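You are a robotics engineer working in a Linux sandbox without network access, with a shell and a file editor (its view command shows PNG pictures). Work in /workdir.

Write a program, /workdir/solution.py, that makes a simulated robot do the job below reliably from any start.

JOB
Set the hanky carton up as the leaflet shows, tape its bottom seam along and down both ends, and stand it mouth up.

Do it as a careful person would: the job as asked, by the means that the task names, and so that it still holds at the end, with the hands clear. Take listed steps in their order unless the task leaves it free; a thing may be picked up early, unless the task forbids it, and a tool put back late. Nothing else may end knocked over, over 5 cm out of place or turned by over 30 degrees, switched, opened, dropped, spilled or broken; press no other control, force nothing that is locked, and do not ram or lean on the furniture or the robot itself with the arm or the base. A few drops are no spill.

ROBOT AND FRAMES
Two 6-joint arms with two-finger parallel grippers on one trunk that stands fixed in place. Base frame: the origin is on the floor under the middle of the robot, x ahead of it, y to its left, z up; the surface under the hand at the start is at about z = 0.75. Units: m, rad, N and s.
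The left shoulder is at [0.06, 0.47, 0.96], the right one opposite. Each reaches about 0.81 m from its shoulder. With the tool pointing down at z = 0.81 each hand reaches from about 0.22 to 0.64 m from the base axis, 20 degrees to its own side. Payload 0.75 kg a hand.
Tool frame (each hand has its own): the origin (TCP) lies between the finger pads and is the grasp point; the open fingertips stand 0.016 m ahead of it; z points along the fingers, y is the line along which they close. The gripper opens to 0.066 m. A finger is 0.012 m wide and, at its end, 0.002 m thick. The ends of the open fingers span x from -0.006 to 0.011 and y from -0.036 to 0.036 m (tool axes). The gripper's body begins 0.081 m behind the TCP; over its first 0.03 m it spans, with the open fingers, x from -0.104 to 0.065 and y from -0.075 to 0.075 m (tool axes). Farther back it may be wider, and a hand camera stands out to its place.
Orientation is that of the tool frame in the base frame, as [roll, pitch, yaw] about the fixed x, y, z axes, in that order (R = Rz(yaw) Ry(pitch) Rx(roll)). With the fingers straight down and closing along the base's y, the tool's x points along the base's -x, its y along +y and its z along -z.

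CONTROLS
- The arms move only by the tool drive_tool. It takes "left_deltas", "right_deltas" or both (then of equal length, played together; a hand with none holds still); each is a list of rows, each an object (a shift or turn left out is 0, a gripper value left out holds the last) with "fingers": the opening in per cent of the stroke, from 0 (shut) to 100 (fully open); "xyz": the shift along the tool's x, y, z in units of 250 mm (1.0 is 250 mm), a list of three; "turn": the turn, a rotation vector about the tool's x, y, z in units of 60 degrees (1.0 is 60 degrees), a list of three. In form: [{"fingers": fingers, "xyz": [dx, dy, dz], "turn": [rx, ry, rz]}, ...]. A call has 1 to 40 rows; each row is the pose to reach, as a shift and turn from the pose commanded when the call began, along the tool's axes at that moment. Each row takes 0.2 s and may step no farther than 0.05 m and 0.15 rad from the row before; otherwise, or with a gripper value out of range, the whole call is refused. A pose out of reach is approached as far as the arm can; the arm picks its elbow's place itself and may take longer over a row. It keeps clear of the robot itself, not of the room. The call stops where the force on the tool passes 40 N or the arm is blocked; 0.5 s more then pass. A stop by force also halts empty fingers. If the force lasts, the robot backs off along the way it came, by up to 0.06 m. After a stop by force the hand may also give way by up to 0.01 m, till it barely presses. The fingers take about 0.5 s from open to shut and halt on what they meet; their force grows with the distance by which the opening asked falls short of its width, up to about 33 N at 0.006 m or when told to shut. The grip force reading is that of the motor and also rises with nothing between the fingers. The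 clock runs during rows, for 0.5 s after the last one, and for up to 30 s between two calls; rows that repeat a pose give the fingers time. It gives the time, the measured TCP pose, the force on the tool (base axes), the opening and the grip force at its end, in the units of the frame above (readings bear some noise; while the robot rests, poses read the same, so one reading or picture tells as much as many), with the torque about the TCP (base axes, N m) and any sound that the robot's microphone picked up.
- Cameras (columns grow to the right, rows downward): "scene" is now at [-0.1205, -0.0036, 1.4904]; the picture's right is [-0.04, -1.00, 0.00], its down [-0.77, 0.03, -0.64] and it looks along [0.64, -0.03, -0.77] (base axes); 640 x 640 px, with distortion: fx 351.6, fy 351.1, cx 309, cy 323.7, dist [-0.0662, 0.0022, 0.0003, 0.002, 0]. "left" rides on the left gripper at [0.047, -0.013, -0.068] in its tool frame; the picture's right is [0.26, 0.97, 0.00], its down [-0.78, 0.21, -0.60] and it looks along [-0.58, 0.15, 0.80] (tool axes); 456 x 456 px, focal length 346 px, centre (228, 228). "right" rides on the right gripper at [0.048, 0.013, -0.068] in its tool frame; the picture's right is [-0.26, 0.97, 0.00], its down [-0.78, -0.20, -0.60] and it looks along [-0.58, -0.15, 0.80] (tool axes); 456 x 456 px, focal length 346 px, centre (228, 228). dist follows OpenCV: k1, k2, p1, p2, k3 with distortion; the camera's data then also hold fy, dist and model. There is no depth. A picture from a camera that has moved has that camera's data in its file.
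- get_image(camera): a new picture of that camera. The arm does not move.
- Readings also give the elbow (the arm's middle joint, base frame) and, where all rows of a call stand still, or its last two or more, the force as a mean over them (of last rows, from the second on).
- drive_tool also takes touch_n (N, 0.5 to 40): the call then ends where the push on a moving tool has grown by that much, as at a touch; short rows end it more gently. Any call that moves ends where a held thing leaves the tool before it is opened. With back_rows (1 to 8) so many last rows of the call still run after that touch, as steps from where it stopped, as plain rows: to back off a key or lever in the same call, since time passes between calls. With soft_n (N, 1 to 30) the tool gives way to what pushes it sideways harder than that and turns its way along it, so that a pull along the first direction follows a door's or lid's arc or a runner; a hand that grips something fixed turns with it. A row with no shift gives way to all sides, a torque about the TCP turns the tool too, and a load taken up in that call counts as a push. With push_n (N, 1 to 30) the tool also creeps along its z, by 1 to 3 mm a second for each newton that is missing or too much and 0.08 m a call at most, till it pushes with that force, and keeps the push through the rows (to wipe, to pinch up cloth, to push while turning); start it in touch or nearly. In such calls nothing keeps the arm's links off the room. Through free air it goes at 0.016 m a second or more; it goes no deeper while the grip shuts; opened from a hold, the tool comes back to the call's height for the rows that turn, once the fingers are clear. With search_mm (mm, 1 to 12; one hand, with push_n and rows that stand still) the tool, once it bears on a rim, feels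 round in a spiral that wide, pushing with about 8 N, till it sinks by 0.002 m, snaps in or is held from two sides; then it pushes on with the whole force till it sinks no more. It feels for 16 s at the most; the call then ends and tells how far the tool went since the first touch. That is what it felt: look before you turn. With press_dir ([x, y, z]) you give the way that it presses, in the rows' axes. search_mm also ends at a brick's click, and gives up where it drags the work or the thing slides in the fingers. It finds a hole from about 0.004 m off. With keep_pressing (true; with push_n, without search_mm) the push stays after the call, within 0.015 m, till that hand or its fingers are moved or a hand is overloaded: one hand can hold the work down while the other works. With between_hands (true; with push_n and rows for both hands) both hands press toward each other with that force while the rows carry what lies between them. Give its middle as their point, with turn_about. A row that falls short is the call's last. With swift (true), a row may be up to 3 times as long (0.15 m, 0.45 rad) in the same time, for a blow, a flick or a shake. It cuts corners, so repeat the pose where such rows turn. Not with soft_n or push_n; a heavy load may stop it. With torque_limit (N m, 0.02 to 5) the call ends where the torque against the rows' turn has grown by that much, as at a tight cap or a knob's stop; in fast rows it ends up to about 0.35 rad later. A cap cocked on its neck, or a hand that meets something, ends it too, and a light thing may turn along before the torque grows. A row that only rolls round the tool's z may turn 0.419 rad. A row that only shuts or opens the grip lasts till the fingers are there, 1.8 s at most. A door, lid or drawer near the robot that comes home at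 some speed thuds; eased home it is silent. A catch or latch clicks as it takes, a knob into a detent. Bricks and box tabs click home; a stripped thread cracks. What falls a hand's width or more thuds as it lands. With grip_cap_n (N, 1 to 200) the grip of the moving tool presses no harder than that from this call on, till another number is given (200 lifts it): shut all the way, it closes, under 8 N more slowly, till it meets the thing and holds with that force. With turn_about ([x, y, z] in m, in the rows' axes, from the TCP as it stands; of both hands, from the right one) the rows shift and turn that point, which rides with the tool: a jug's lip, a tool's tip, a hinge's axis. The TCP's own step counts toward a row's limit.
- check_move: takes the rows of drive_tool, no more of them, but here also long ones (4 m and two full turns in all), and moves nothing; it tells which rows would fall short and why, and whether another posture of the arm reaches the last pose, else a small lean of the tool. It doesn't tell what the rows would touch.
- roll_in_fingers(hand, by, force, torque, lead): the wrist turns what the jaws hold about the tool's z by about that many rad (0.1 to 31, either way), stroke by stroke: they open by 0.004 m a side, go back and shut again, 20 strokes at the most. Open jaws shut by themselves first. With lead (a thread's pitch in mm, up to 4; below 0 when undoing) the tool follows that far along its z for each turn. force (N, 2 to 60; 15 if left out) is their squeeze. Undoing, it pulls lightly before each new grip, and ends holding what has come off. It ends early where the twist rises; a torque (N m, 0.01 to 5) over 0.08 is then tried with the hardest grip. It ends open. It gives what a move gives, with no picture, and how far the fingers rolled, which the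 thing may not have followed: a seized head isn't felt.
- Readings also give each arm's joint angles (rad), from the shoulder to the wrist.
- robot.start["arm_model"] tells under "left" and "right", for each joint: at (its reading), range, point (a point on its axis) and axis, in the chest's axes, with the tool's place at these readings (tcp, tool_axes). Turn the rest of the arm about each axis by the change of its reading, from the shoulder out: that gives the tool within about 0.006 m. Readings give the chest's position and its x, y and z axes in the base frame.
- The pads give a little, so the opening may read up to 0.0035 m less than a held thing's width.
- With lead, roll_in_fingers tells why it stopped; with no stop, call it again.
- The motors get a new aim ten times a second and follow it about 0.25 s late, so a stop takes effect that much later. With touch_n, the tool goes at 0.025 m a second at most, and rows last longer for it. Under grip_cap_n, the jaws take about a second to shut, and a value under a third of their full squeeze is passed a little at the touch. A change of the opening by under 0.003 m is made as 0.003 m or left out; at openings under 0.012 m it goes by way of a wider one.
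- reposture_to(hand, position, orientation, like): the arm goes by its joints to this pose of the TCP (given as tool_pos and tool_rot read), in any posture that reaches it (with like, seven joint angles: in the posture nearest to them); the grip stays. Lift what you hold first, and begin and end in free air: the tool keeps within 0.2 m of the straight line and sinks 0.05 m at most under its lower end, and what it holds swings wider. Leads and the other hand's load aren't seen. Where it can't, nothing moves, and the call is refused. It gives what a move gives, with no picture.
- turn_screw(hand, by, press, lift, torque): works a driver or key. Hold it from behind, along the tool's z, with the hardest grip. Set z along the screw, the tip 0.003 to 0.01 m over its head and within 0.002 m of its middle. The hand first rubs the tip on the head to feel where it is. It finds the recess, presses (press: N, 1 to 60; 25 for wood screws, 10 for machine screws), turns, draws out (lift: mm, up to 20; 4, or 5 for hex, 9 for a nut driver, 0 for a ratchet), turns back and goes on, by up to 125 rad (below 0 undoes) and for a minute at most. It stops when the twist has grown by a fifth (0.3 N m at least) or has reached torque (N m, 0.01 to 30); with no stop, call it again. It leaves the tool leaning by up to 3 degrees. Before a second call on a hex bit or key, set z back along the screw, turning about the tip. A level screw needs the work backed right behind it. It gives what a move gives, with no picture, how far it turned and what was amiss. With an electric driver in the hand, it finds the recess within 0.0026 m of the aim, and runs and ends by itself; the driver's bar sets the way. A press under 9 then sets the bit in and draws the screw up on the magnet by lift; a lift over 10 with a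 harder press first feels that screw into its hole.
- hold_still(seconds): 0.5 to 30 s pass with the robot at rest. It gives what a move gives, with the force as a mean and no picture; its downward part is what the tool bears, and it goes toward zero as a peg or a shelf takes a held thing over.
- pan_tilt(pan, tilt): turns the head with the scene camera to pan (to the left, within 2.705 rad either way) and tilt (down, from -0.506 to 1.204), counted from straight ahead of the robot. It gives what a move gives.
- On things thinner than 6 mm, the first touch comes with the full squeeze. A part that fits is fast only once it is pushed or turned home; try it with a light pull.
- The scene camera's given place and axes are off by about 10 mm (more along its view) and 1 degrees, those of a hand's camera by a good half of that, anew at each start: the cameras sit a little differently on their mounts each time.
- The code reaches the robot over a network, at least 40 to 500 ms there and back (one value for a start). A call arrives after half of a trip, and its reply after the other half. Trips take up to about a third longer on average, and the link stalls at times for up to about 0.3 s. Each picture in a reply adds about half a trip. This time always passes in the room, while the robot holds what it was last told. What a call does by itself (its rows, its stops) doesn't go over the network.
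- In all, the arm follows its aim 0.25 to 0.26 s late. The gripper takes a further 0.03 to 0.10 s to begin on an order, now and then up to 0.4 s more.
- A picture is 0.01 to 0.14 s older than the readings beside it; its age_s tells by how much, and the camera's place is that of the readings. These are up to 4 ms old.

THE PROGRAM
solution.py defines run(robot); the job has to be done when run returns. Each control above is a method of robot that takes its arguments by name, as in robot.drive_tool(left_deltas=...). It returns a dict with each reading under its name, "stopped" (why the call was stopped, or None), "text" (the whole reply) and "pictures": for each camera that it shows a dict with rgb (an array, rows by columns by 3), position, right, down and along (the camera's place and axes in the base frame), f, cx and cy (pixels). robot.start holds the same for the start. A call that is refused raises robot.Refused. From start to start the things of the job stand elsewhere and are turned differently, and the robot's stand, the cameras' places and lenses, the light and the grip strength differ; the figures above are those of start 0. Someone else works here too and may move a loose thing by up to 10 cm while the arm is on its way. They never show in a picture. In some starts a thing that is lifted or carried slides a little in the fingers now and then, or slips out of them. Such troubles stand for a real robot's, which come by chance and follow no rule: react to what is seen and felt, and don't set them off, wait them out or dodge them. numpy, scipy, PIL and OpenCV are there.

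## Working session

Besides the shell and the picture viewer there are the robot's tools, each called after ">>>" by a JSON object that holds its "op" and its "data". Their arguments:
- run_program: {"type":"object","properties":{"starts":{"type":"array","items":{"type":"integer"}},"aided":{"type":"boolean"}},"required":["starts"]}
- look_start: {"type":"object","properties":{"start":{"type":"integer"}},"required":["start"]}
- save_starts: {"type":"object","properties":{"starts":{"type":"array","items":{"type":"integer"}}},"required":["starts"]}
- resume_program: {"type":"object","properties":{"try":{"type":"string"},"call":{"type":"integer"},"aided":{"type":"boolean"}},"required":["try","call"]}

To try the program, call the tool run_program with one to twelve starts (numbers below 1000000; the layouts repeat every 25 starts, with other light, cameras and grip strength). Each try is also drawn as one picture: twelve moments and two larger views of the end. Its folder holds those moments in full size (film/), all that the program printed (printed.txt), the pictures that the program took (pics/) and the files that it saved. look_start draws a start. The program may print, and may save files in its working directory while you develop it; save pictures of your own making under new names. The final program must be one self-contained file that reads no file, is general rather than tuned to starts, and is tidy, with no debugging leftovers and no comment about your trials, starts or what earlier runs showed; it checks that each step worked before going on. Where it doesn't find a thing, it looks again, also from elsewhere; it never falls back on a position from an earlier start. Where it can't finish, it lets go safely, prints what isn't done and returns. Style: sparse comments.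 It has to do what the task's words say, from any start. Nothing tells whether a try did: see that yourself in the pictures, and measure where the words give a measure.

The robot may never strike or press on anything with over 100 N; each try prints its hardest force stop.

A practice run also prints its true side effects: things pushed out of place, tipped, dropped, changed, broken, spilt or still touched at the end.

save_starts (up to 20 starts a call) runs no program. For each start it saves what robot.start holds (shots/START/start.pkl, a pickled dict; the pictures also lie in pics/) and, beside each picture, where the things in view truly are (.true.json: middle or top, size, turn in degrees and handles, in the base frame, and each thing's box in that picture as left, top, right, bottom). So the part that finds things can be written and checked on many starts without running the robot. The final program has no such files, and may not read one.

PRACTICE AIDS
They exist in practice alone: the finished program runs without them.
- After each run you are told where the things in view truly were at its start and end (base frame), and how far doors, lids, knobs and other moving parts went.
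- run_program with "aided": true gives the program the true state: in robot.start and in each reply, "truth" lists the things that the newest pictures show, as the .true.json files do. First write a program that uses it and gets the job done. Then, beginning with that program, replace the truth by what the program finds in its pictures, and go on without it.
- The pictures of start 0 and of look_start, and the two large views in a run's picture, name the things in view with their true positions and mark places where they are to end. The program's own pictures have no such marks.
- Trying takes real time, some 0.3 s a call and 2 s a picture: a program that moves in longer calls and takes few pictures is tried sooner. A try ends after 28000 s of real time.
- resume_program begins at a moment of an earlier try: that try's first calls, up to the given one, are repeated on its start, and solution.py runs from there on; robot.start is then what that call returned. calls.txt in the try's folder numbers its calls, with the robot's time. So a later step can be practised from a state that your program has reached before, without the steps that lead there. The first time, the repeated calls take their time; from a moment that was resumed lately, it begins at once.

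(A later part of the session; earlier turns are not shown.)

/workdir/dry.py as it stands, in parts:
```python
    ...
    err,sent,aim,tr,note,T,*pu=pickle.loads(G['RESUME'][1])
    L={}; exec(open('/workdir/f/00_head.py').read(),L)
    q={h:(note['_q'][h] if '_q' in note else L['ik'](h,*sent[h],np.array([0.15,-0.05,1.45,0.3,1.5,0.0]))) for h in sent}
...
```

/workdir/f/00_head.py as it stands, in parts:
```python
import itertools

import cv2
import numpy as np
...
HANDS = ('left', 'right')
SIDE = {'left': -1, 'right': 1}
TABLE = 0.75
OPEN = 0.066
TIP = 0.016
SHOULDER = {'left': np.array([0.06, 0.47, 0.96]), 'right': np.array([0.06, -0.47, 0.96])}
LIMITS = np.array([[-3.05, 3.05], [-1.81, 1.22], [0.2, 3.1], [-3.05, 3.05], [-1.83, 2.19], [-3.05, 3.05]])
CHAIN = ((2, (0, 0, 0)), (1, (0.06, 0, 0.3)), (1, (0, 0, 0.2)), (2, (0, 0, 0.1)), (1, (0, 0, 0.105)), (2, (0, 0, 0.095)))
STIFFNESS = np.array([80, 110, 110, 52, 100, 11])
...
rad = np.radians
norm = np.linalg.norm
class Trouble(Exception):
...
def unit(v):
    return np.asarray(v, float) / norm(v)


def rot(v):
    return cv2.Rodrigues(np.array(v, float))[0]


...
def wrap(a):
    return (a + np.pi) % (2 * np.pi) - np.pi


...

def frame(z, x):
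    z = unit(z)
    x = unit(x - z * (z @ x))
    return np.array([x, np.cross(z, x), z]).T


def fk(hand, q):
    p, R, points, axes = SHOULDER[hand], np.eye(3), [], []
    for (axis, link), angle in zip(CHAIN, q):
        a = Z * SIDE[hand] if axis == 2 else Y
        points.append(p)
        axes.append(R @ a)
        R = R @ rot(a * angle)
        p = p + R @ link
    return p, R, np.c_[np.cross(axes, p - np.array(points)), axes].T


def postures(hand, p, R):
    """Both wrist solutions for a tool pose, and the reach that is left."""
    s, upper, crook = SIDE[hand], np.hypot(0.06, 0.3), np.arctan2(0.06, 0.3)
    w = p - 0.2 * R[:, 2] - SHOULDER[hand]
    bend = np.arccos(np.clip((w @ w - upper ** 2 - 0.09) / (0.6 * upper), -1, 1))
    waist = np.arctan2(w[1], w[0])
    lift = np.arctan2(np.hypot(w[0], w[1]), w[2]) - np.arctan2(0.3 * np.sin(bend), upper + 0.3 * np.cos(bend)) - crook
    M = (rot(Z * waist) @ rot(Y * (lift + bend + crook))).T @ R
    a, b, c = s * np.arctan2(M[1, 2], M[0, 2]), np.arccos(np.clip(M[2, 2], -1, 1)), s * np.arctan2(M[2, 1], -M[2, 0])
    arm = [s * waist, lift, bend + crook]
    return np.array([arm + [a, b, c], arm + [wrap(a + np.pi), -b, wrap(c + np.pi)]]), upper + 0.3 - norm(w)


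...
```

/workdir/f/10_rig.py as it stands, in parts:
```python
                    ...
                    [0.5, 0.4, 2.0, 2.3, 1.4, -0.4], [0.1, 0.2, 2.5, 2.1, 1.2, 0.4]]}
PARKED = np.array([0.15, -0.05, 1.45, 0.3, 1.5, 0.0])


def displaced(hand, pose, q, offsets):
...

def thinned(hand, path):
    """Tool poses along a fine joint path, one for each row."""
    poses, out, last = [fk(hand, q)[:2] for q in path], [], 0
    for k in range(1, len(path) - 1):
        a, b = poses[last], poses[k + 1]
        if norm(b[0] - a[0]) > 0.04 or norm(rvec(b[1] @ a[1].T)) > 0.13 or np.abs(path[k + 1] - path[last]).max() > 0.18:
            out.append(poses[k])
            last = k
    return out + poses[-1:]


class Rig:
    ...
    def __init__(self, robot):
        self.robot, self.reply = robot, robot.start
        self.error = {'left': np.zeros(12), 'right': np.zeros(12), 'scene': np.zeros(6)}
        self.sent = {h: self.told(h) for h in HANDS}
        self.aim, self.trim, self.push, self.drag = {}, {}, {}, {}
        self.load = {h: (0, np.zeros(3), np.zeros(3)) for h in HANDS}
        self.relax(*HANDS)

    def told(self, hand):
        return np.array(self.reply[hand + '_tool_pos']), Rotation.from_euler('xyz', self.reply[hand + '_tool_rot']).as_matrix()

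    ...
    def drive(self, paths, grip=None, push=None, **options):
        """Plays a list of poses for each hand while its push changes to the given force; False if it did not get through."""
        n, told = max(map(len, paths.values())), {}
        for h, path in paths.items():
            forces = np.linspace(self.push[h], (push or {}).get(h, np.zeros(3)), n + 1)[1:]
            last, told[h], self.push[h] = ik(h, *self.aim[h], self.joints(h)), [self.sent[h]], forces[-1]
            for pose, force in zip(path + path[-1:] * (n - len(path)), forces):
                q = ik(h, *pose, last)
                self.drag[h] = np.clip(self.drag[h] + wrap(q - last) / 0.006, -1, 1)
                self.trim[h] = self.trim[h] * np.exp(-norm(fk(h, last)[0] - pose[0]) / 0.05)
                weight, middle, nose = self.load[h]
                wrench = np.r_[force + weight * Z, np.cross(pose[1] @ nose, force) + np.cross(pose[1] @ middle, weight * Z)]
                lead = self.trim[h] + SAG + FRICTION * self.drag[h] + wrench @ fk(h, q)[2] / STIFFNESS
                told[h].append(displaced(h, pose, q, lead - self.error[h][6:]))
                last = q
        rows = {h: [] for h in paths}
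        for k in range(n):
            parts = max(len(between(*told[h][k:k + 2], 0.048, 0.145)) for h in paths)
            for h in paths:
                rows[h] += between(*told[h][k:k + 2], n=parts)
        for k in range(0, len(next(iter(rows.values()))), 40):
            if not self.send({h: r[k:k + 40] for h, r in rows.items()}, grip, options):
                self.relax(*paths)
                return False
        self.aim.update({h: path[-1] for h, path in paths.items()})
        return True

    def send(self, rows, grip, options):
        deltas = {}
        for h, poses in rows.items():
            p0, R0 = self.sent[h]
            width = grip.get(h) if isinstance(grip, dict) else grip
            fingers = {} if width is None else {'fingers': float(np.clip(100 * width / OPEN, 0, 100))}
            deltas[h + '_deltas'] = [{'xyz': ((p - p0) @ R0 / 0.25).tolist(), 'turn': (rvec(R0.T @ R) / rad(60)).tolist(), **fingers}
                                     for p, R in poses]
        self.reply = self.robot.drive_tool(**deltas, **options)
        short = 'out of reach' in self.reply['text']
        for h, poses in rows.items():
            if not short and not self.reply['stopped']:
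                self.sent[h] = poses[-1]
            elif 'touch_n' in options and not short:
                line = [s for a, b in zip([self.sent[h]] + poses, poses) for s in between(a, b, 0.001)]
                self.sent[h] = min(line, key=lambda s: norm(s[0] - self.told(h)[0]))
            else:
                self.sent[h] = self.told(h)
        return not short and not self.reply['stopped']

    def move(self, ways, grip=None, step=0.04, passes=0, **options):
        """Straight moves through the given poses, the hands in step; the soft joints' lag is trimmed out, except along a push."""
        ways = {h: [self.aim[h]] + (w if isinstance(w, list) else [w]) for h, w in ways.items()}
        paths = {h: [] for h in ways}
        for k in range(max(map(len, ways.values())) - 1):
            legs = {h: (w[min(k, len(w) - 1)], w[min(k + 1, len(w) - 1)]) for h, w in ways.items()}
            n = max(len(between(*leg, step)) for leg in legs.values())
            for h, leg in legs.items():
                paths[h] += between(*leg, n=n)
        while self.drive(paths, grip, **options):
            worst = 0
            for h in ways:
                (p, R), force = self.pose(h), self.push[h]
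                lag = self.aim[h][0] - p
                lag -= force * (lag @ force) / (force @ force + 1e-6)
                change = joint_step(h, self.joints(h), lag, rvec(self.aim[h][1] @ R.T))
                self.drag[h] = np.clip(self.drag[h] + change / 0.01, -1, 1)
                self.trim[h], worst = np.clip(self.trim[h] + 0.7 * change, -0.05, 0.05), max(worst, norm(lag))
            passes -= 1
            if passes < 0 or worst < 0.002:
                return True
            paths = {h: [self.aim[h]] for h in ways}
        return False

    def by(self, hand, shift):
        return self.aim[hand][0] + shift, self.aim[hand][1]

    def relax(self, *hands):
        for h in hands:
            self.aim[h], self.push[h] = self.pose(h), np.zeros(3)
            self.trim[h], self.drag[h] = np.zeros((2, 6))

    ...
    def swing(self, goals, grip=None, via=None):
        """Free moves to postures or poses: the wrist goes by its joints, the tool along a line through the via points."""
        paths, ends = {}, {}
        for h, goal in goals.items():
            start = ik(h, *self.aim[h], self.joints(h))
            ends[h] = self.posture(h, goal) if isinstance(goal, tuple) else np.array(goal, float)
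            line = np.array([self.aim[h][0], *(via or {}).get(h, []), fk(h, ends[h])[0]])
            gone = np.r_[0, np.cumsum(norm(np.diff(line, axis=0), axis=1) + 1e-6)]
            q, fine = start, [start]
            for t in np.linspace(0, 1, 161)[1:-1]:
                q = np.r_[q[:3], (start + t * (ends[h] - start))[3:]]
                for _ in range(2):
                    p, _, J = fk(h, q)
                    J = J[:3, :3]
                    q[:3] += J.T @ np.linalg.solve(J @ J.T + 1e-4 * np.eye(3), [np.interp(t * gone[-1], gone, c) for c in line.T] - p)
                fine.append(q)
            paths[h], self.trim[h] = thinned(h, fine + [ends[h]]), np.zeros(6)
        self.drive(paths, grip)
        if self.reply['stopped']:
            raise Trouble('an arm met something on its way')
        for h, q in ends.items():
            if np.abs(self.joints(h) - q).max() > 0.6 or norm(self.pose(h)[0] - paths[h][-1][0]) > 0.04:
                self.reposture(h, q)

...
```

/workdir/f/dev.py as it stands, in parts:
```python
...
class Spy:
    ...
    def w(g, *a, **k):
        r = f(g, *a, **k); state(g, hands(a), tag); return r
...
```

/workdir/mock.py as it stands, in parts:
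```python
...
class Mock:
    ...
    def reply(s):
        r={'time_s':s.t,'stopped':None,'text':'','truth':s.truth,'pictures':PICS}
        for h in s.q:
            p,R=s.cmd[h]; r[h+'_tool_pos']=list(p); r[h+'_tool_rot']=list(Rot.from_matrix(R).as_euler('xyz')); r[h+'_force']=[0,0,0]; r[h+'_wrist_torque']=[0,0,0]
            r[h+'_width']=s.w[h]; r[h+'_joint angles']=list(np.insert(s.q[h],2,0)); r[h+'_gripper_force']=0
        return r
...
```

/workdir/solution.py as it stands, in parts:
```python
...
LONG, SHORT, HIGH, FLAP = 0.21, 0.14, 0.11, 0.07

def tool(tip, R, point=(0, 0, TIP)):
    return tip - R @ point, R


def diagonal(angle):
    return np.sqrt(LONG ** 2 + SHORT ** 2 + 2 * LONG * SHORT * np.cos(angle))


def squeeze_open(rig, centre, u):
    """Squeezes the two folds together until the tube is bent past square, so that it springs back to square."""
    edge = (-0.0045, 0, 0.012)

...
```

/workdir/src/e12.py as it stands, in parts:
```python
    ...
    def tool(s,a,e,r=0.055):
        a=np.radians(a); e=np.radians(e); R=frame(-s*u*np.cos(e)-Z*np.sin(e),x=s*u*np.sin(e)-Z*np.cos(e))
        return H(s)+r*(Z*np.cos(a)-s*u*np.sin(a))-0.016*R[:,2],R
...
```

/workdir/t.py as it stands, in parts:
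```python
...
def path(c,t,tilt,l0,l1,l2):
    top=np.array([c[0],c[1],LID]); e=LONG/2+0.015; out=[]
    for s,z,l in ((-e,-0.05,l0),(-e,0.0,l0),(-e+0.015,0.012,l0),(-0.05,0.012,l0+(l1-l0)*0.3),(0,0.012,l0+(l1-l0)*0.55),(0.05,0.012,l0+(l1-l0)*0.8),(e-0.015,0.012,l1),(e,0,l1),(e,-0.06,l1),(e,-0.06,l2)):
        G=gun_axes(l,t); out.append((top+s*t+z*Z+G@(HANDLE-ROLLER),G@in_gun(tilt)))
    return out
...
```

View /workdir/v/a.png

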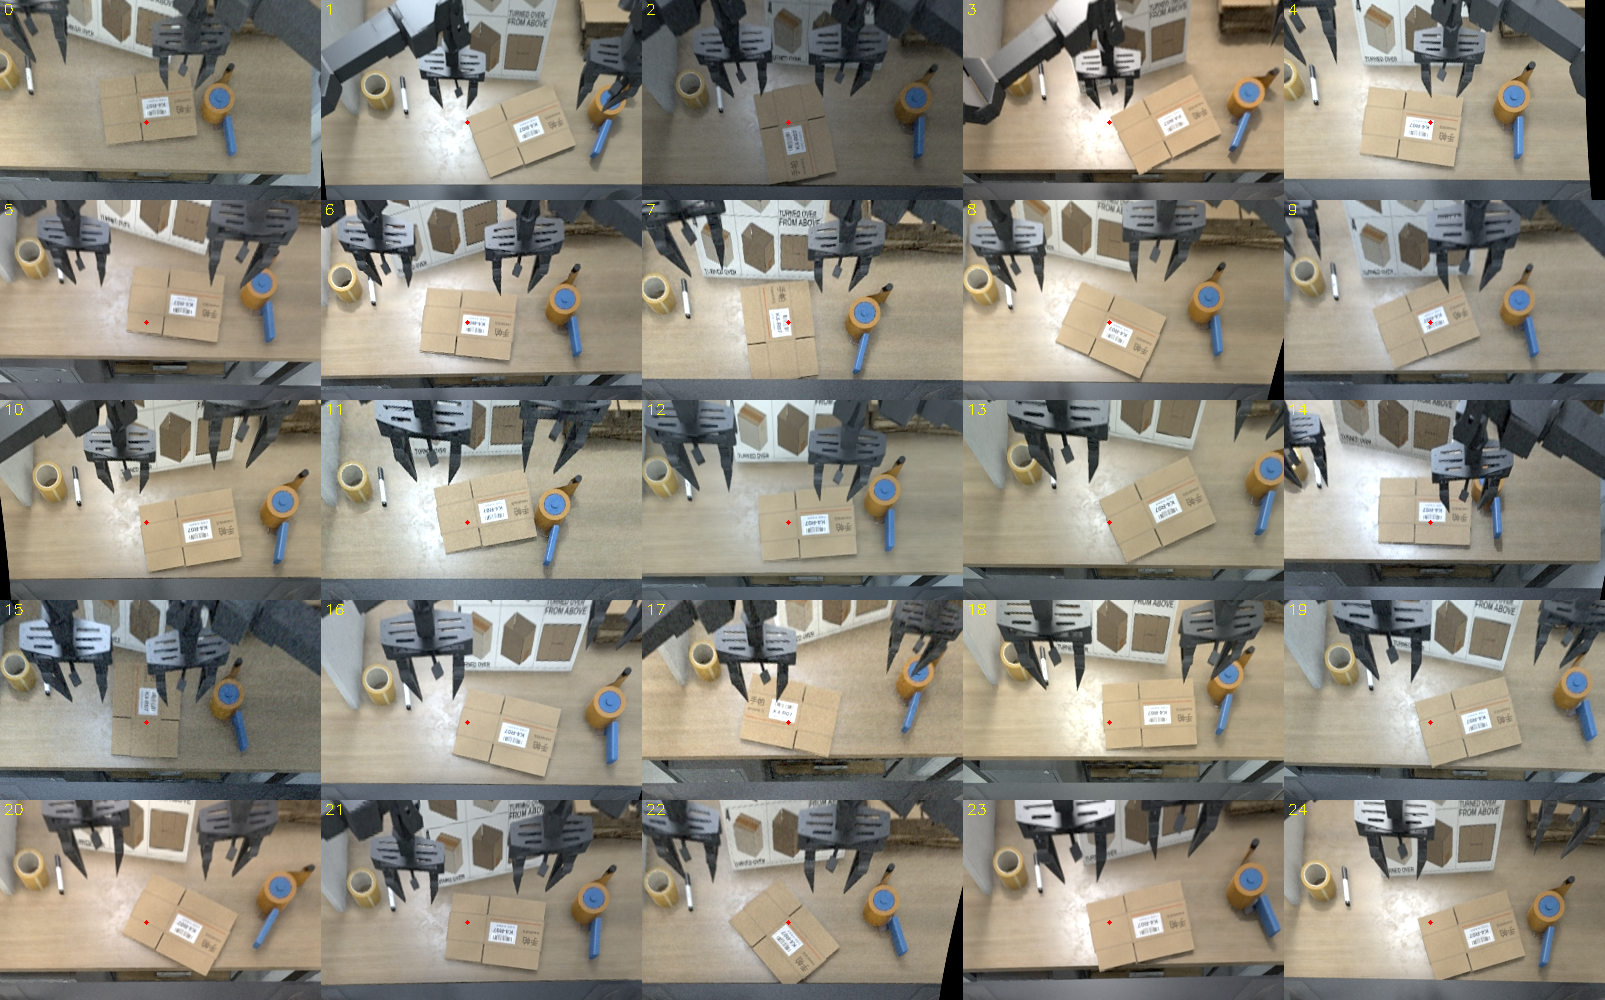

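```bash
cd /workdir && cp -r f f_old1 && python3 - <<'EOF'
s=open('f/10_rig.py').read()
s=s.replace("        self.load = {h: (0, np.zeros(3), np.zeros(3)) for h in HANDS}\n","        self.load = {h: EMPTY for h in HANDS}\n        self.heard = []\n")
s=s.replace("PARKED = np.array([0.15, -0.05, 1.45, 0.3, 1.5, 0.0])\n","PARKED = np.array([0.15, -0.05, 1.45, 0.3, 1.5, 0.0])\nEMPTY = (0, np.zeros(3), TIP * Z)\n")
s=s.replace('''changes to the given force; False if it did not get through."""''','''changes to the given force."""''')
s=s.replace('''            if not self.send({h: r[k:k + 40] for h, r in rows.items()}, grip, options):
                self.relax(*paths)
                return False
        self.aim.update({h: path[-1] for h, path in paths.items()})
        return True
''','''            self.send({h: r[k:k + 40] for h, r in rows.items()}, grip, options)
        self.aim.update({h: path[-1] for h, path in paths.items()})
''')
a=s.index("        short = 'out of reach'"); b=s.index("    def move(")
s=s[:a]+'''        text = self.reply['text']
        self.heard += re.findall(r'\\w+', ' '.join(re.findall('heard: (.*)', text)))
        self.sent.update({h: poses[-1] for h, poses in rows.items()})
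        if self.reply['stopped'] or 'out of reach' in text:
            self.sent.update({h: self.told(h) for h in rows})
            self.relax(*rows)
            raise Trouble(self.reply['stopped'] or 'a pose is out of reach')

'''+s[b:]
s=s.replace('''        while self.drive(paths, grip, **options):
            worst = 0
''','''        for _ in range(passes + 1):
            self.drive(paths, grip, **options)
            worst = 0
''').replace('''            passes -= 1
            if passes < 0 or worst < 0.002:
                return True
            paths = {h: [self.aim[h]] for h in ways}
        return False
''','''            if worst < 0.002:
                break
            paths = {h: [self.aim[h]] for h in ways}
''').replace('''        if self.reply['stopped']:
            raise Trouble('an arm met something on its way')
''','')
s=s.replace('''def thinned(''','''def reachable(poses, margin=0.012):
    return all(left > margin and any(map(allowed, qs)) for qs, left in (postures(h, *pose) for h, pose in poses.items()))


def thinned(''')
open('f/10_rig.py','w').write(s)
s=open('f/00_head.py').read()
s=s.replace("import itertools\n","import itertools\nimport re\n").replace('''def frame(z, x):''','''def azimuth(v):
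    return np.arctan2(v[1], v[0])


def frame(z, x):''').replace("waist = np.arctan2(w[1], w[0])","waist = azimuth(w)")
s=s.replace('''def fk(hand, q):''','''def tool(tip, R, point=(0, 0, TIP)):
    return tip - R @ point, R


def stands(old, new, n):
    """Steps from one stand to another; a stand is a middle and a level axis."""
    turn = wrap(azimuth(new[1]) - azimuth(old[1]))
    return [(old[0] + t * (new[0] - old[0]), rot(Z * turn * t) @ old[1]) for t in np.linspace(0, 1, n + 1)[1:]]


def fk(hand, q):''').replace("TIP = 0.016\n","TIP = 0.016\nLONG, SHORT, HIGH, FLAP = 0.21, 0.14, 0.11, 0.07\nLID = TABLE + FLAP + HIGH + 0.003\n")
open('f/00_head.py','w').write(s)
EOF
cat > f/50_open.py <<'EOF'


# ---------------------------------------------------------------- the flat carton

FINGER_EDGE = (-0.0045, 0, 0.012)


def fence(point, outward, tilt):
    """Both open fingertips side by side against an edge that faces outward."""
    return tool(point, frame(-Z - outward * np.tan(rad(tilt)), outward), FINGER_EDGE)


def at_edges(centre, axis, span, heights, tilts=(14, 14)):
    return {h: fence(centre + SIDE[h] * axis * span / 2 + Z * z, SIDE[h] * axis, t) for h, z, t in zip(HANDS, heights, tilts)}


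def squeeze(rig, ways, force, down=0, **options):
    """Moves both hands while they press toward each other; gives the distance between them."""
    ways = ways if isinstance(ways, list) else [ways]
    line = unit(np.subtract(*[ways[-1][h][0] + ways[-1][h][1] @ FINGER_EDGE for h in HANDS]))
    rig.move({h: [w[h] for w in ways] for h in HANDS}, push={h: SIDE[h] * force * line - down * Z for h in HANDS}, **options)
    return norm(np.subtract(*[p + R @ FINGER_EDGE for p, R in map(rig.pose, HANDS)]))


def catch_edges(rig, centre, axis, span):
    rig.move(at_edges(centre, axis, span + 0.036, (0.02, 0.02)), passes=1)
    rig.move(at_edges(centre, axis, span + 0.032, (0.011, 0.011)), step=0.005)
    found = squeeze(rig, at_edges(centre, axis, span, (0.008, 0.008)), 2, 1, step=0.006)
    return found


def turn_flat(rig, old, new, span):
    catch_edges(rig, *old, span)
    for centre, axis in [old] + stands(old, new, int(2 + abs(wrap(azimuth(new[1]) - azimuth(old[1]))) / 0.25)):
        squeeze(rig, at_edges(centre, axis, span, (0.006, 0.006)), 5, step=0.012)
    squeeze(rig, at_edges(*new, span, (0.006, 0.006)), 0)
    rig.move(at_edges(*new, span + 0.025, (0.012, 0.012)))
    rig.move(at_edges(*new, span + 0.025, (0.08, 0.08)))


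def shove_flat(rig, hand, edge, outward, distance):
    poses = [fence(edge + d * outward + z * Z, outward, 14) for d, z in ((0.018, 0.02), (0.016, 0.008), (-distance, 0.005), (0.01 - distance, 0.08))]
    rig.move({hand: poses[0]}, passes=1)
    rig.move({hand: poses[1:3]}, step=0.008)
    rig.move({hand: poses[3]})


def open_tube(rig, old, new):
    """Squeezes the two folds together until the tube is bent past square, so that it springs back to square."""
    centre, u = new
    span = LONG + SHORT

    def tube(angle, slope, tilts):
        across = np.sqrt(LONG ** 2 + SHORT ** 2 + 2 * LONG * SHORT * np.cos(rad(angle)))
        rise = np.arcsin(SHORT * np.sin(rad(angle)) / across) - rad(slope)
        left = 0.015 + LONG * np.sin(rad(slope))
        return at_edges(centre, u, across * np.cos(rise), (left, left + across * np.sin(rise)), tilts)

    catch_edges(rig, *old, span)
    for force in (7, 11):
        squeeze(rig, at_edges(*old, span, (0.008, 0.008)), force)
    flat = squeeze(rig, at_edges(*old, span, (0.075, 0.08), (14, 12)), 13, step=0.012)
    for stand in stands(old, new, int(1 + abs(wrap(azimuth(u) - azimuth(old[1]))) / 0.2 + norm(centre - old[0]) / 0.1)):
        squeeze(rig, at_edges(*stand, span, (0.075, 0.08), (14, 12)), 13, step=0.015)
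    for tilts, force in (((22, 12), 16), ((27, 12), 17), ((30, 12), 19), ((30, 16), 21), ((30, 19), 21), ((30, 22), 21)):
        if squeeze(rig, at_edges(*new, span, (0.075, 0.08), tilts), force) < flat - 0.003:
            break
    for step in ((45, 17, (28, 16)), (60, 21, (28, 19)), (75, 26, (30, 21)), (95, 33, (36, 21)), (115, 39, (43, 21)), (130, 41, (48, 21)), (141, 43, (52, 21))):
        squeeze(rig, tube(*step), 14, step=0.008)
    for angle, slope, tilts, force in ((126, 32, (50, 28), 7), (113, 20, (50, 36), 4), (101, 8, (48, 42), 2)):
        squeeze(rig, tube(angle, slope, tilts), force, step=0.01)
    rig.move({h: rig.by(h, SIDE[h] * 0.05 * u + 0.02 * Z) for h in HANDS}, step=0.015)
EOF
sed -n '/^def stand_up/,/^def fold_short/p' f/55_fold.py | head -5; cat runs/022*/log.txt | cut -c1-170; cat runs/025*/log.txt | cut -c1-170 | head -14
```

```text
def stand_up(rig, centre, u, place, along):
    """Pinches the lying tube's upper bottom flap and stands the tube on its top flaps."""
    v = np.cross(Z, u)
    R = frame(v * np.cos(rad(38)) - u * np.sin(rad(38)), u)
    reach = -(HIGH / 2 + FLAP - 0.022) * v + 0.03 * u + (SHORT / 2 + 0.0015) * Z
30 56s sw l[480 209 813] e[-2 1 2] F[-4 1 1] w66 r[434 -194 813] e[1 -1 3] F[-2 0 1] w66 W=2  [466 77 751] -97/0
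32 57s m l[483 207 784] e[1 -2 3] F[-0 1 2] r[434 -192 782] e[1 1 2] F[1 1 1] W=2  [466 77 751] -97/0
33 58s m l[483 206 771] e[1 0 -0] F[0 0 1] r[432 -191 771] e[-1 0 -0] F[-1 -1 2] W=2  [466 77 751] -97/0
34 60s m l[483 201 769] e[3 13 0] F[-13 11 15] r[436 -186 769] e[1 -12 0] F[-13 -14 18] W=2  [466 77 751] -97/0
  span 0.3755
35 60s m l[480 190 770] e[0 2 1] F[-1 12 1] r[435 -171 772] e[-0 2 3] F[-3 -14 1] W=2  [467 81 752] -97/0
  span 0.35
36 63s m l[478 189 823] e[-2 1 -13] F[2 13 -4] r[436 -172 831] e[0 1 -10] F[-1 -13 -4] W=2  [465 80 806] -96/2
  span 0.3498
37 64s m l[473 170 843] e[-7 -20 8] F[4 9 1] r[430 -156 849] e[-5 17 8] F[-1 -8 2] W=56  [460 65 788] -97/21
  span 0.313
38 65s m l[481 168 849] e[3 -10 14] F[-1 14 7] r[438 -150 856] e[1 11 15] F[-11 -19 13] W=63  [466 64 793] -98/23
  span 0.304
39 66s m l[480 170 846] e[3 2 -3] F[-3 17 4] r[443 -147 861] e[5 5 -2] F[-10 -18 12] W=65  [467 65 791] -97/22
  span 0.3013
40 67s m l[481 164 858] e[5 7 -8] F[0 16 4] r[443 -131 876] e[4 9 -4] F[2 -9 5] W=78  [467 61 797] -97/26
  span 0.2797
41 69s m l[465 126 888] e[-9 -12 1] F[2 8 3] r[435 -100 903] e[-6 21 5] F[-1 -5 5] W=112  [452 31 813] -97/36
  span 0.2088
42 70s m l[457 97 906] e[-14 -20 3] F[-4 7 -1] r[436 -77 908] e[-8 22 -3] F[-5 -10 2] W=135  [446 8 823] -97/43
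  span 0.1555
43 72s m l[478 98 906] e[10 5 -4] F[-2 18 0] r[458 -76 908] e[11 -1 -7] F[-6 -20 1] W=135  [468 8 823] -96/43
  span 0.1553
45 73s m l[469 97 893] e[-1 -11 12] F[2 4 4] r[445 -80 907] e[-1 11 -7] F[7 2 5] W=135  [456 2 817] -97/39
  span 0.1569
46 75s m l[469 110 842] e[-2 -8 1] F[1 1 2] r[441 -91 906] e[-3 10 -6] F[3 3 2] W=121  [454 0 792] -97/23
  span 0.1901
47 77s m l[469 116 798] e[-2 -7 -1] F[-1 1 0] r[445 -103 897] e[2 4 -14] F[4 1 -2] W=108  [455 0 770] -96/10
  span 0.22
48 78s m l[477 173 802] e[-0 1 -17] F[4 -1 -3] r[443 -151 927] e[5 5 -4] F[3 2 -1] W=87  [455 10 751] -97/0
49 82s sw l[436 353 1124] e[2 -0 -5] F[4 -1 1] w66 r[434 -355 1120] e[0 -1 -9] F[1 0 -2] w66 W=86  [455 10 751] -97/0
51 84s wait W=86  [455 10 751] -97/0
53 89s sw r[299 -43 897] e[2 -0 3] F[0 -2 2] w50 W=86  [455 10 751] -97/0
55 92s m r[349 -11 895] e[1 0 1] F[-0 -2 1] W=86  [455 10 751] -97/0
56 93s g r[349 -10 895] e[1 1 0] F[-1 -1 3] w2 W=86  [455 10 751] -97/0
57 94s m r[349 -9 934] e[0 2 -11] F[2 4 -2] W=86  [447 11 787] -97/3
58 98s sw r[469 -32 1022] e[-1 0 0] F[-5 -4 -2] w2 W=86  [328 1 907] -91/88
59 99s m r[471 -32 1002] e[1 1 5] F[0 -1 0] W=86  [330 2 886] -92/88
60 100s m r[473 -32 988] e[2 0 6] F[1 -1 6] W=86  [329 4 879] -92/91
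62 103s sw l[451 143 995] e[-1 -1 6] F[0 -0 2] w0 W=86  [330 4 880] -92/91
64 105s m l[454 121 992] e[1 0 0] F[-4 2 -0] W=86  [330 4 880] -92/91
65 106s m l[458 106 992] e[6 7 0] F[-3 5 1] W=86 lB=9 [330 3 879] -92/91
66 107s m l[457 89 989] e[5 4 2] F[-4 5 1] W=97 lB=20 [332 -26 879] -92/91
67 108s m l[455 77 981] e[8 6 5] F[-4 9 4] W=98 lB=32 bT=4 [333 -29 875] -91/90
68 109s m l[452 69 975] e[13 7 13] F[-2 9 12] W=97 bB=-4 lB=46 bT=3 [332 -29 875] -91/90
69 111s m l[416 49 934] e[-14 -9 -7] F[-1 3 5] W=93 fB=-6 lB=106 fT=5 [324 -13 875] -90/90
```

```bash
cd /workdir && ls && wc -l f/*.py && cat f/00_head.py
```

```text
L
__pycache__
ba.py
build.py
design.py
dry.py
f
f_old1
fitk.py
fitm.py
lib.py
lst.py
m
mk.sh
mock.py
mont.py
ov.py
pics
runs
shots
show.py
solution.py
src
start0
t.py
v
vis.py
  220 f/00_head.py
  210 f/10_rig.py
   72 f/50_open.py
   84 f/55_fold.py
   61 f/60_tape.py
   35 f/70_flip.py
   67 f/dev.py
  749 total
import itertools
import re

import cv2
import numpy as np
from scipy.sparse import coo_matrix
from scipy.sparse.csgraph import connected_components
from scipy.spatial.transform import Rotation

X, Y, Z = np.eye(3)
HANDS = ('left', 'right')
SIDE = {'left': -1, 'right': 1}
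TABLE = 0.75
OPEN = 0.066
TIP = 0.016
LONG, SHORT, HIGH, FLAP = 0.21, 0.14, 0.11, 0.07
LID = TABLE + FLAP + HIGH + 0.003
SHOULDER = {'left': np.array([0.06, 0.47, 0.96]), 'right': np.array([0.06, -0.47, 0.96])}
LIMITS = np.array([[-3.05, 3.05], [-1.81, 1.22], [0.2, 3.1], [-3.05, 3.05], [-1.83, 2.19], [-3.05, 3.05]])
CHAIN = ((2, (0, 0, 0)), (1, (0.06, 0, 0.3)), (1, (0, 0, 0.2)), (2, (0, 0, 0.1)), (1, (0, 0, 0.105)), (2, (0, 0, 0.095)))
STIFFNESS = np.array([80, 110, 110, 52, 100, 11])
FRICTION, SAG = np.radians([[0.1, 0.75, 0.4, 0.22, 0.25, 0.25], [0, -0.37, -0.12, 0, 0, 0]])
rad = np.radians
norm = np.linalg.norm


class Trouble(Exception):
    pass


# ---------------------------------------------------------------- geometry

def unit(v):
    return np.asarray(v, float) / norm(v)


def rot(v):
    return cv2.Rodrigues(np.array(v, float))[0]


def rvec(R):
    return Rotation.from_matrix(R).as_rotvec()


def wrap(a):
    return (a + np.pi) % (2 * np.pi) - np.pi


def heading(a):
    return np.array([np.cos(a), np.sin(a), 0])


def azimuth(v):
    return np.arctan2(v[1], v[0])


def frame(z, x):
    z = unit(z)
    x = unit(x - z * (z @ x))
    return np.array([x, np.cross(z, x), z]).T


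def tool(tip, R, point=(0, 0, TIP)):
    return tip - R @ point, R


def stands(old, new, n):
    """Steps from one stand to another; a stand is a middle and a level axis."""
    turn = wrap(azimuth(new[1]) - azimuth(old[1]))
    return [(old[0] + t * (new[0] - old[0]), rot(Z * turn * t) @ old[1]) for t in np.linspace(0, 1, n + 1)[1:]]


def fk(hand, q):
    p, R, points, axes = SHOULDER[hand], np.eye(3), [], []
    for (axis, link), angle in zip(CHAIN, q):
        a = Z * SIDE[hand] if axis == 2 else Y
        points.append(p)
        axes.append(R @ a)
        R = R @ rot(a * angle)
        p = p + R @ link
    return p, R, np.c_[np.cross(axes, p - np.array(points)), axes].T


def postures(hand, p, R):
    """Both wrist solutions for a tool pose, and the reach that is left."""
    s, upper, crook = SIDE[hand], np.hypot(0.06, 0.3), np.arctan2(0.06, 0.3)
    w = p - 0.2 * R[:, 2] - SHOULDER[hand]
    bend = np.arccos(np.clip((w @ w - upper ** 2 - 0.09) / (0.6 * upper), -1, 1))
    waist = azimuth(w)
    lift = np.arctan2(np.hypot(w[0], w[1]), w[2]) - np.arctan2(0.3 * np.sin(bend), upper + 0.3 * np.cos(bend)) - crook
    M = (rot(Z * waist) @ rot(Y * (lift + bend + crook))).T @ R
    a, b, c = s * np.arctan2(M[1, 2], M[0, 2]), np.arccos(np.clip(M[2, 2], -1, 1)), s * np.arctan2(M[2, 1], -M[2, 0])
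    arm = [s * waist, lift, bend + crook]
    return np.array([arm + [a, b, c], arm + [wrap(a + np.pi), -b, wrap(c + np.pi)]]), upper + 0.3 - norm(w)


def ik(hand, p, R, near):
    return min(postures(hand, p, R)[0], key=lambda q: np.abs(wrap(q - near))[3:] @ [3, 1, 1])


def allowed(q, margin=0.08):
    return np.all(q > LIMITS[:, 0] + margin) and np.all(q < LIMITS[:, 1] - margin)


def between(a, b, step=0.04, turn=0.12, n=None):
    shift, spin = b[0] - a[0], rvec(b[1] @ a[1].T)
    n = n or int(max(1, np.ceil(norm(shift) / step), np.ceil(norm(spin) / turn)))
    return [(a[0] + shift * k / n, rot(spin * k / n) @ a[1]) for k in range(1, n + 1)]


# ---------------------------------------------------------------- cameras

class View:
    """A picture with its camera; R's columns are right, down and along."""

    def __init__(self, data, name, q=None):
        self.name, self.q, self.rgb = name, q, np.asarray(data['rgb'], np.uint8)
        self.K = np.array([[data['f'], 0, data['cx'] - 0.5], [0, data.get('fy', data['f']), data['cy'] - 0.5], [0, 0, 1]])
        self.dist = np.array(data.get('dist', np.zeros(5)), float)
        self.p = self.told_p = np.array(data['position'], float)
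        self.R = self.told_R = Rotation.from_matrix(np.array([data[k] for k in ('right', 'down', 'along')]).T).as_matrix()

    def correct(self, error):
        p, R = self.told_p, self.told_R
        if self.q is not None:
            p0, R0, _ = fk(self.name, self.q)
            p1, R1, _ = fk(self.name, self.q + error[6:])
            p, R = p1 + R1 @ R0.T @ (p - p0), R1 @ R0.T @ R
        self.p, self.R = p + R @ error[:3], R @ rot(error[3:6])
        return self

    def local_rays(self, uv):
        xy = cv2.undistortPoints(np.array(uv, float).reshape(-1, 1, 2), self.K, self.dist)[:, 0]
        rays = np.c_[xy, np.ones(len(xy))]
        return rays / norm(rays, axis=1, keepdims=True)

    def project(self, points):
        d = (np.asarray(points) - self.p) @ self.R
        depth = np.maximum(d[..., 2], 0.4 * norm(d, axis=-1))
        x, y = d[..., 0] / depth, d[..., 1] / depth
        k1, k2, p1, p2, k3 = self.dist
        r = x * x + y * y
        s = 1 + r * (k1 + r * (k2 + r * k3))
        x, y = x * s + 2 * p1 * x * y + p2 * (r + 2 * x * x), y * s + p1 * (r + 2 * y * y) + 2 * p2 * x * y
        uv = np.stack([self.K[0, 0] * x + self.K[0, 2], self.K[1, 1] * y + self.K[1, 2]], -1)
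        return np.where((depth == d[..., 2])[..., None], uv, -1e4)


def finger_mask(views):
    """True where a hand's own open fingers don't hide the room."""
    bright = np.percentile([v.rgb.max(2) for v in views], 75, axis=0)
    return cv2.erode((bright > 0.62 * np.median(bright)).astype(np.uint8), np.ones((15, 15)))


def features(view, mask):
    grey = cv2.GaussianBlur(cv2.cvtColor(view.rgb, cv2.COLOR_RGB2GRAY), (0, 0), 0.6)
    grey = np.clip(grey * (200 / np.percentile(grey, 95)), 0, 255).astype(np.uint8)
    points, codes = cv2.SIFT_create(1500, contrastThreshold=0.015).detectAndCompute(grey, mask)
    if len(points) < 2:
        return np.zeros((0, 3)), None
    return view.local_rays(np.array([k.pt for k in points]) - 0.25), np.sqrt(codes / codes.sum(1, keepdims=True))


def tracks(views):
    """Spots seen in several views: for each sighting its view, its spot and its ray."""
    masks = {h: finger_mask([v for v in views if v.name == h]) for h in HANDS}
    found = [features(v, masks.get(v.name)) for v in views]
    first = np.cumsum([0] + [len(rays) for rays, _ in found])
    links = [np.zeros((2, 0), int)]
    for i, j in itertools.combinations([k for k, f in enumerate(found) if len(f[0]) > 20], 2):
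        likeness = found[i][1] @ found[j][1].T
        second, best = np.sqrt(np.maximum(2 - 2 * np.partition(likeness, -2, axis=1)[:, -2:], 0)).T
        a = np.flatnonzero(best < 0.75 * second)
        b = likeness.argmax(1)[a]
        if len(a) >= 12:
            u, w = found[i][0][a], found[j][0][b]
            _, good = cv2.findEssentialMat(u[:, :2] / u[:, 2:], w[:, :2] / w[:, 2:], np.eye(3), cv2.RANSAC, 0.999, 0.003)
            if good is not None and np.count_nonzero(good) >= 10:
                links.append(np.array([a + first[i], b + first[j]])[:, good.ravel() > 0])
    links = np.hstack(links)
    spot = connected_components(coo_matrix((np.ones(links.shape[1]), links), (first[-1],) * 2), directed=False)[1]
    view = np.repeat(np.arange(len(views)), np.diff(first))
    _, which, count = np.unique(spot * len(views) + view, return_inverse=True, return_counts=True)
    keep = count[which] == 1
    keep &= np.bincount(spot, keep)[spot] >= 3
    return view[keep], np.unique(spot[keep], return_inverse=True)[1], np.vstack([f[0] for f in found])[keep]


def fit_errors(views):
    """Joint offsets and camera mount errors that make all views of the room agree."""
    view, spot, local = tracks(views)
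    gather = coo_matrix((np.ones(len(spot)), (spot, np.arange(len(spot))))).tocsr()
    mount = [0.005] * 3 + [0.008] * 3
    spread = np.r_[np.tile(mount + [0.025, 0.002, 0.002, 0.06, 0.035, 0.04], 2), [0.01] * 3 + [0.02] * 3]
    split = lambda x: {'left': x[:12], 'right': x[12:24], 'scene': x[24:]}

    def misses(x, weight):
        for v in views:
            v.correct(split(x)[v.name])
        eyes = np.array([v.p for v in views])[view]
        rays = np.einsum('nij,nj->ni', np.array([v.R for v in views])[view], local)
        M = (np.eye(3) - rays[:, :, None] * rays[:, None]) * weight[:, None, None]
        A = (gather @ M.reshape(-1, 9)).reshape(-1, 3, 3) + 1e-9 * np.eye(3)
        d = np.linalg.solve(A, (gather @ np.einsum('nij,nj->ni', M, eyes))[..., None])[spot, :, 0] - eyes
        far = np.maximum((d * rays).sum(1), 0.01)
        return 350 * np.cross(rays, d) / far[:, None], far

    x, weight = np.zeros(30), np.ones(len(spot))
    for scale in np.maximum(25 * 0.72 ** np.arange(18), 0.6):
        for _ in range(2):
            e, far = misses(x, weight)
            trust = (far > 0.08) / (1 + (e ** 2).sum(1) / scale ** 2) + 1e-6
            weight = trust / np.maximum(far, 0.08) ** 2
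        e = misses(x, weight)[0].ravel()
        J = np.array([misses(x + d, weight)[0].ravel() - e for d in 1e-6 * np.eye(30)]).T / 1e-6
        weighted = J.T * np.repeat(trust, 3) / (2 * scale) ** 2
        H = weighted @ J + np.diag(spread ** -2)
        x = x - np.linalg.solve(H, weighted @ e + x / spread ** 2)
    agree = np.bincount(view, norm(misses(x, weight)[0], axis=1) < 1, len(views))
    return split(x), agree, split(np.sqrt(np.diag(np.linalg.inv(H))))
```

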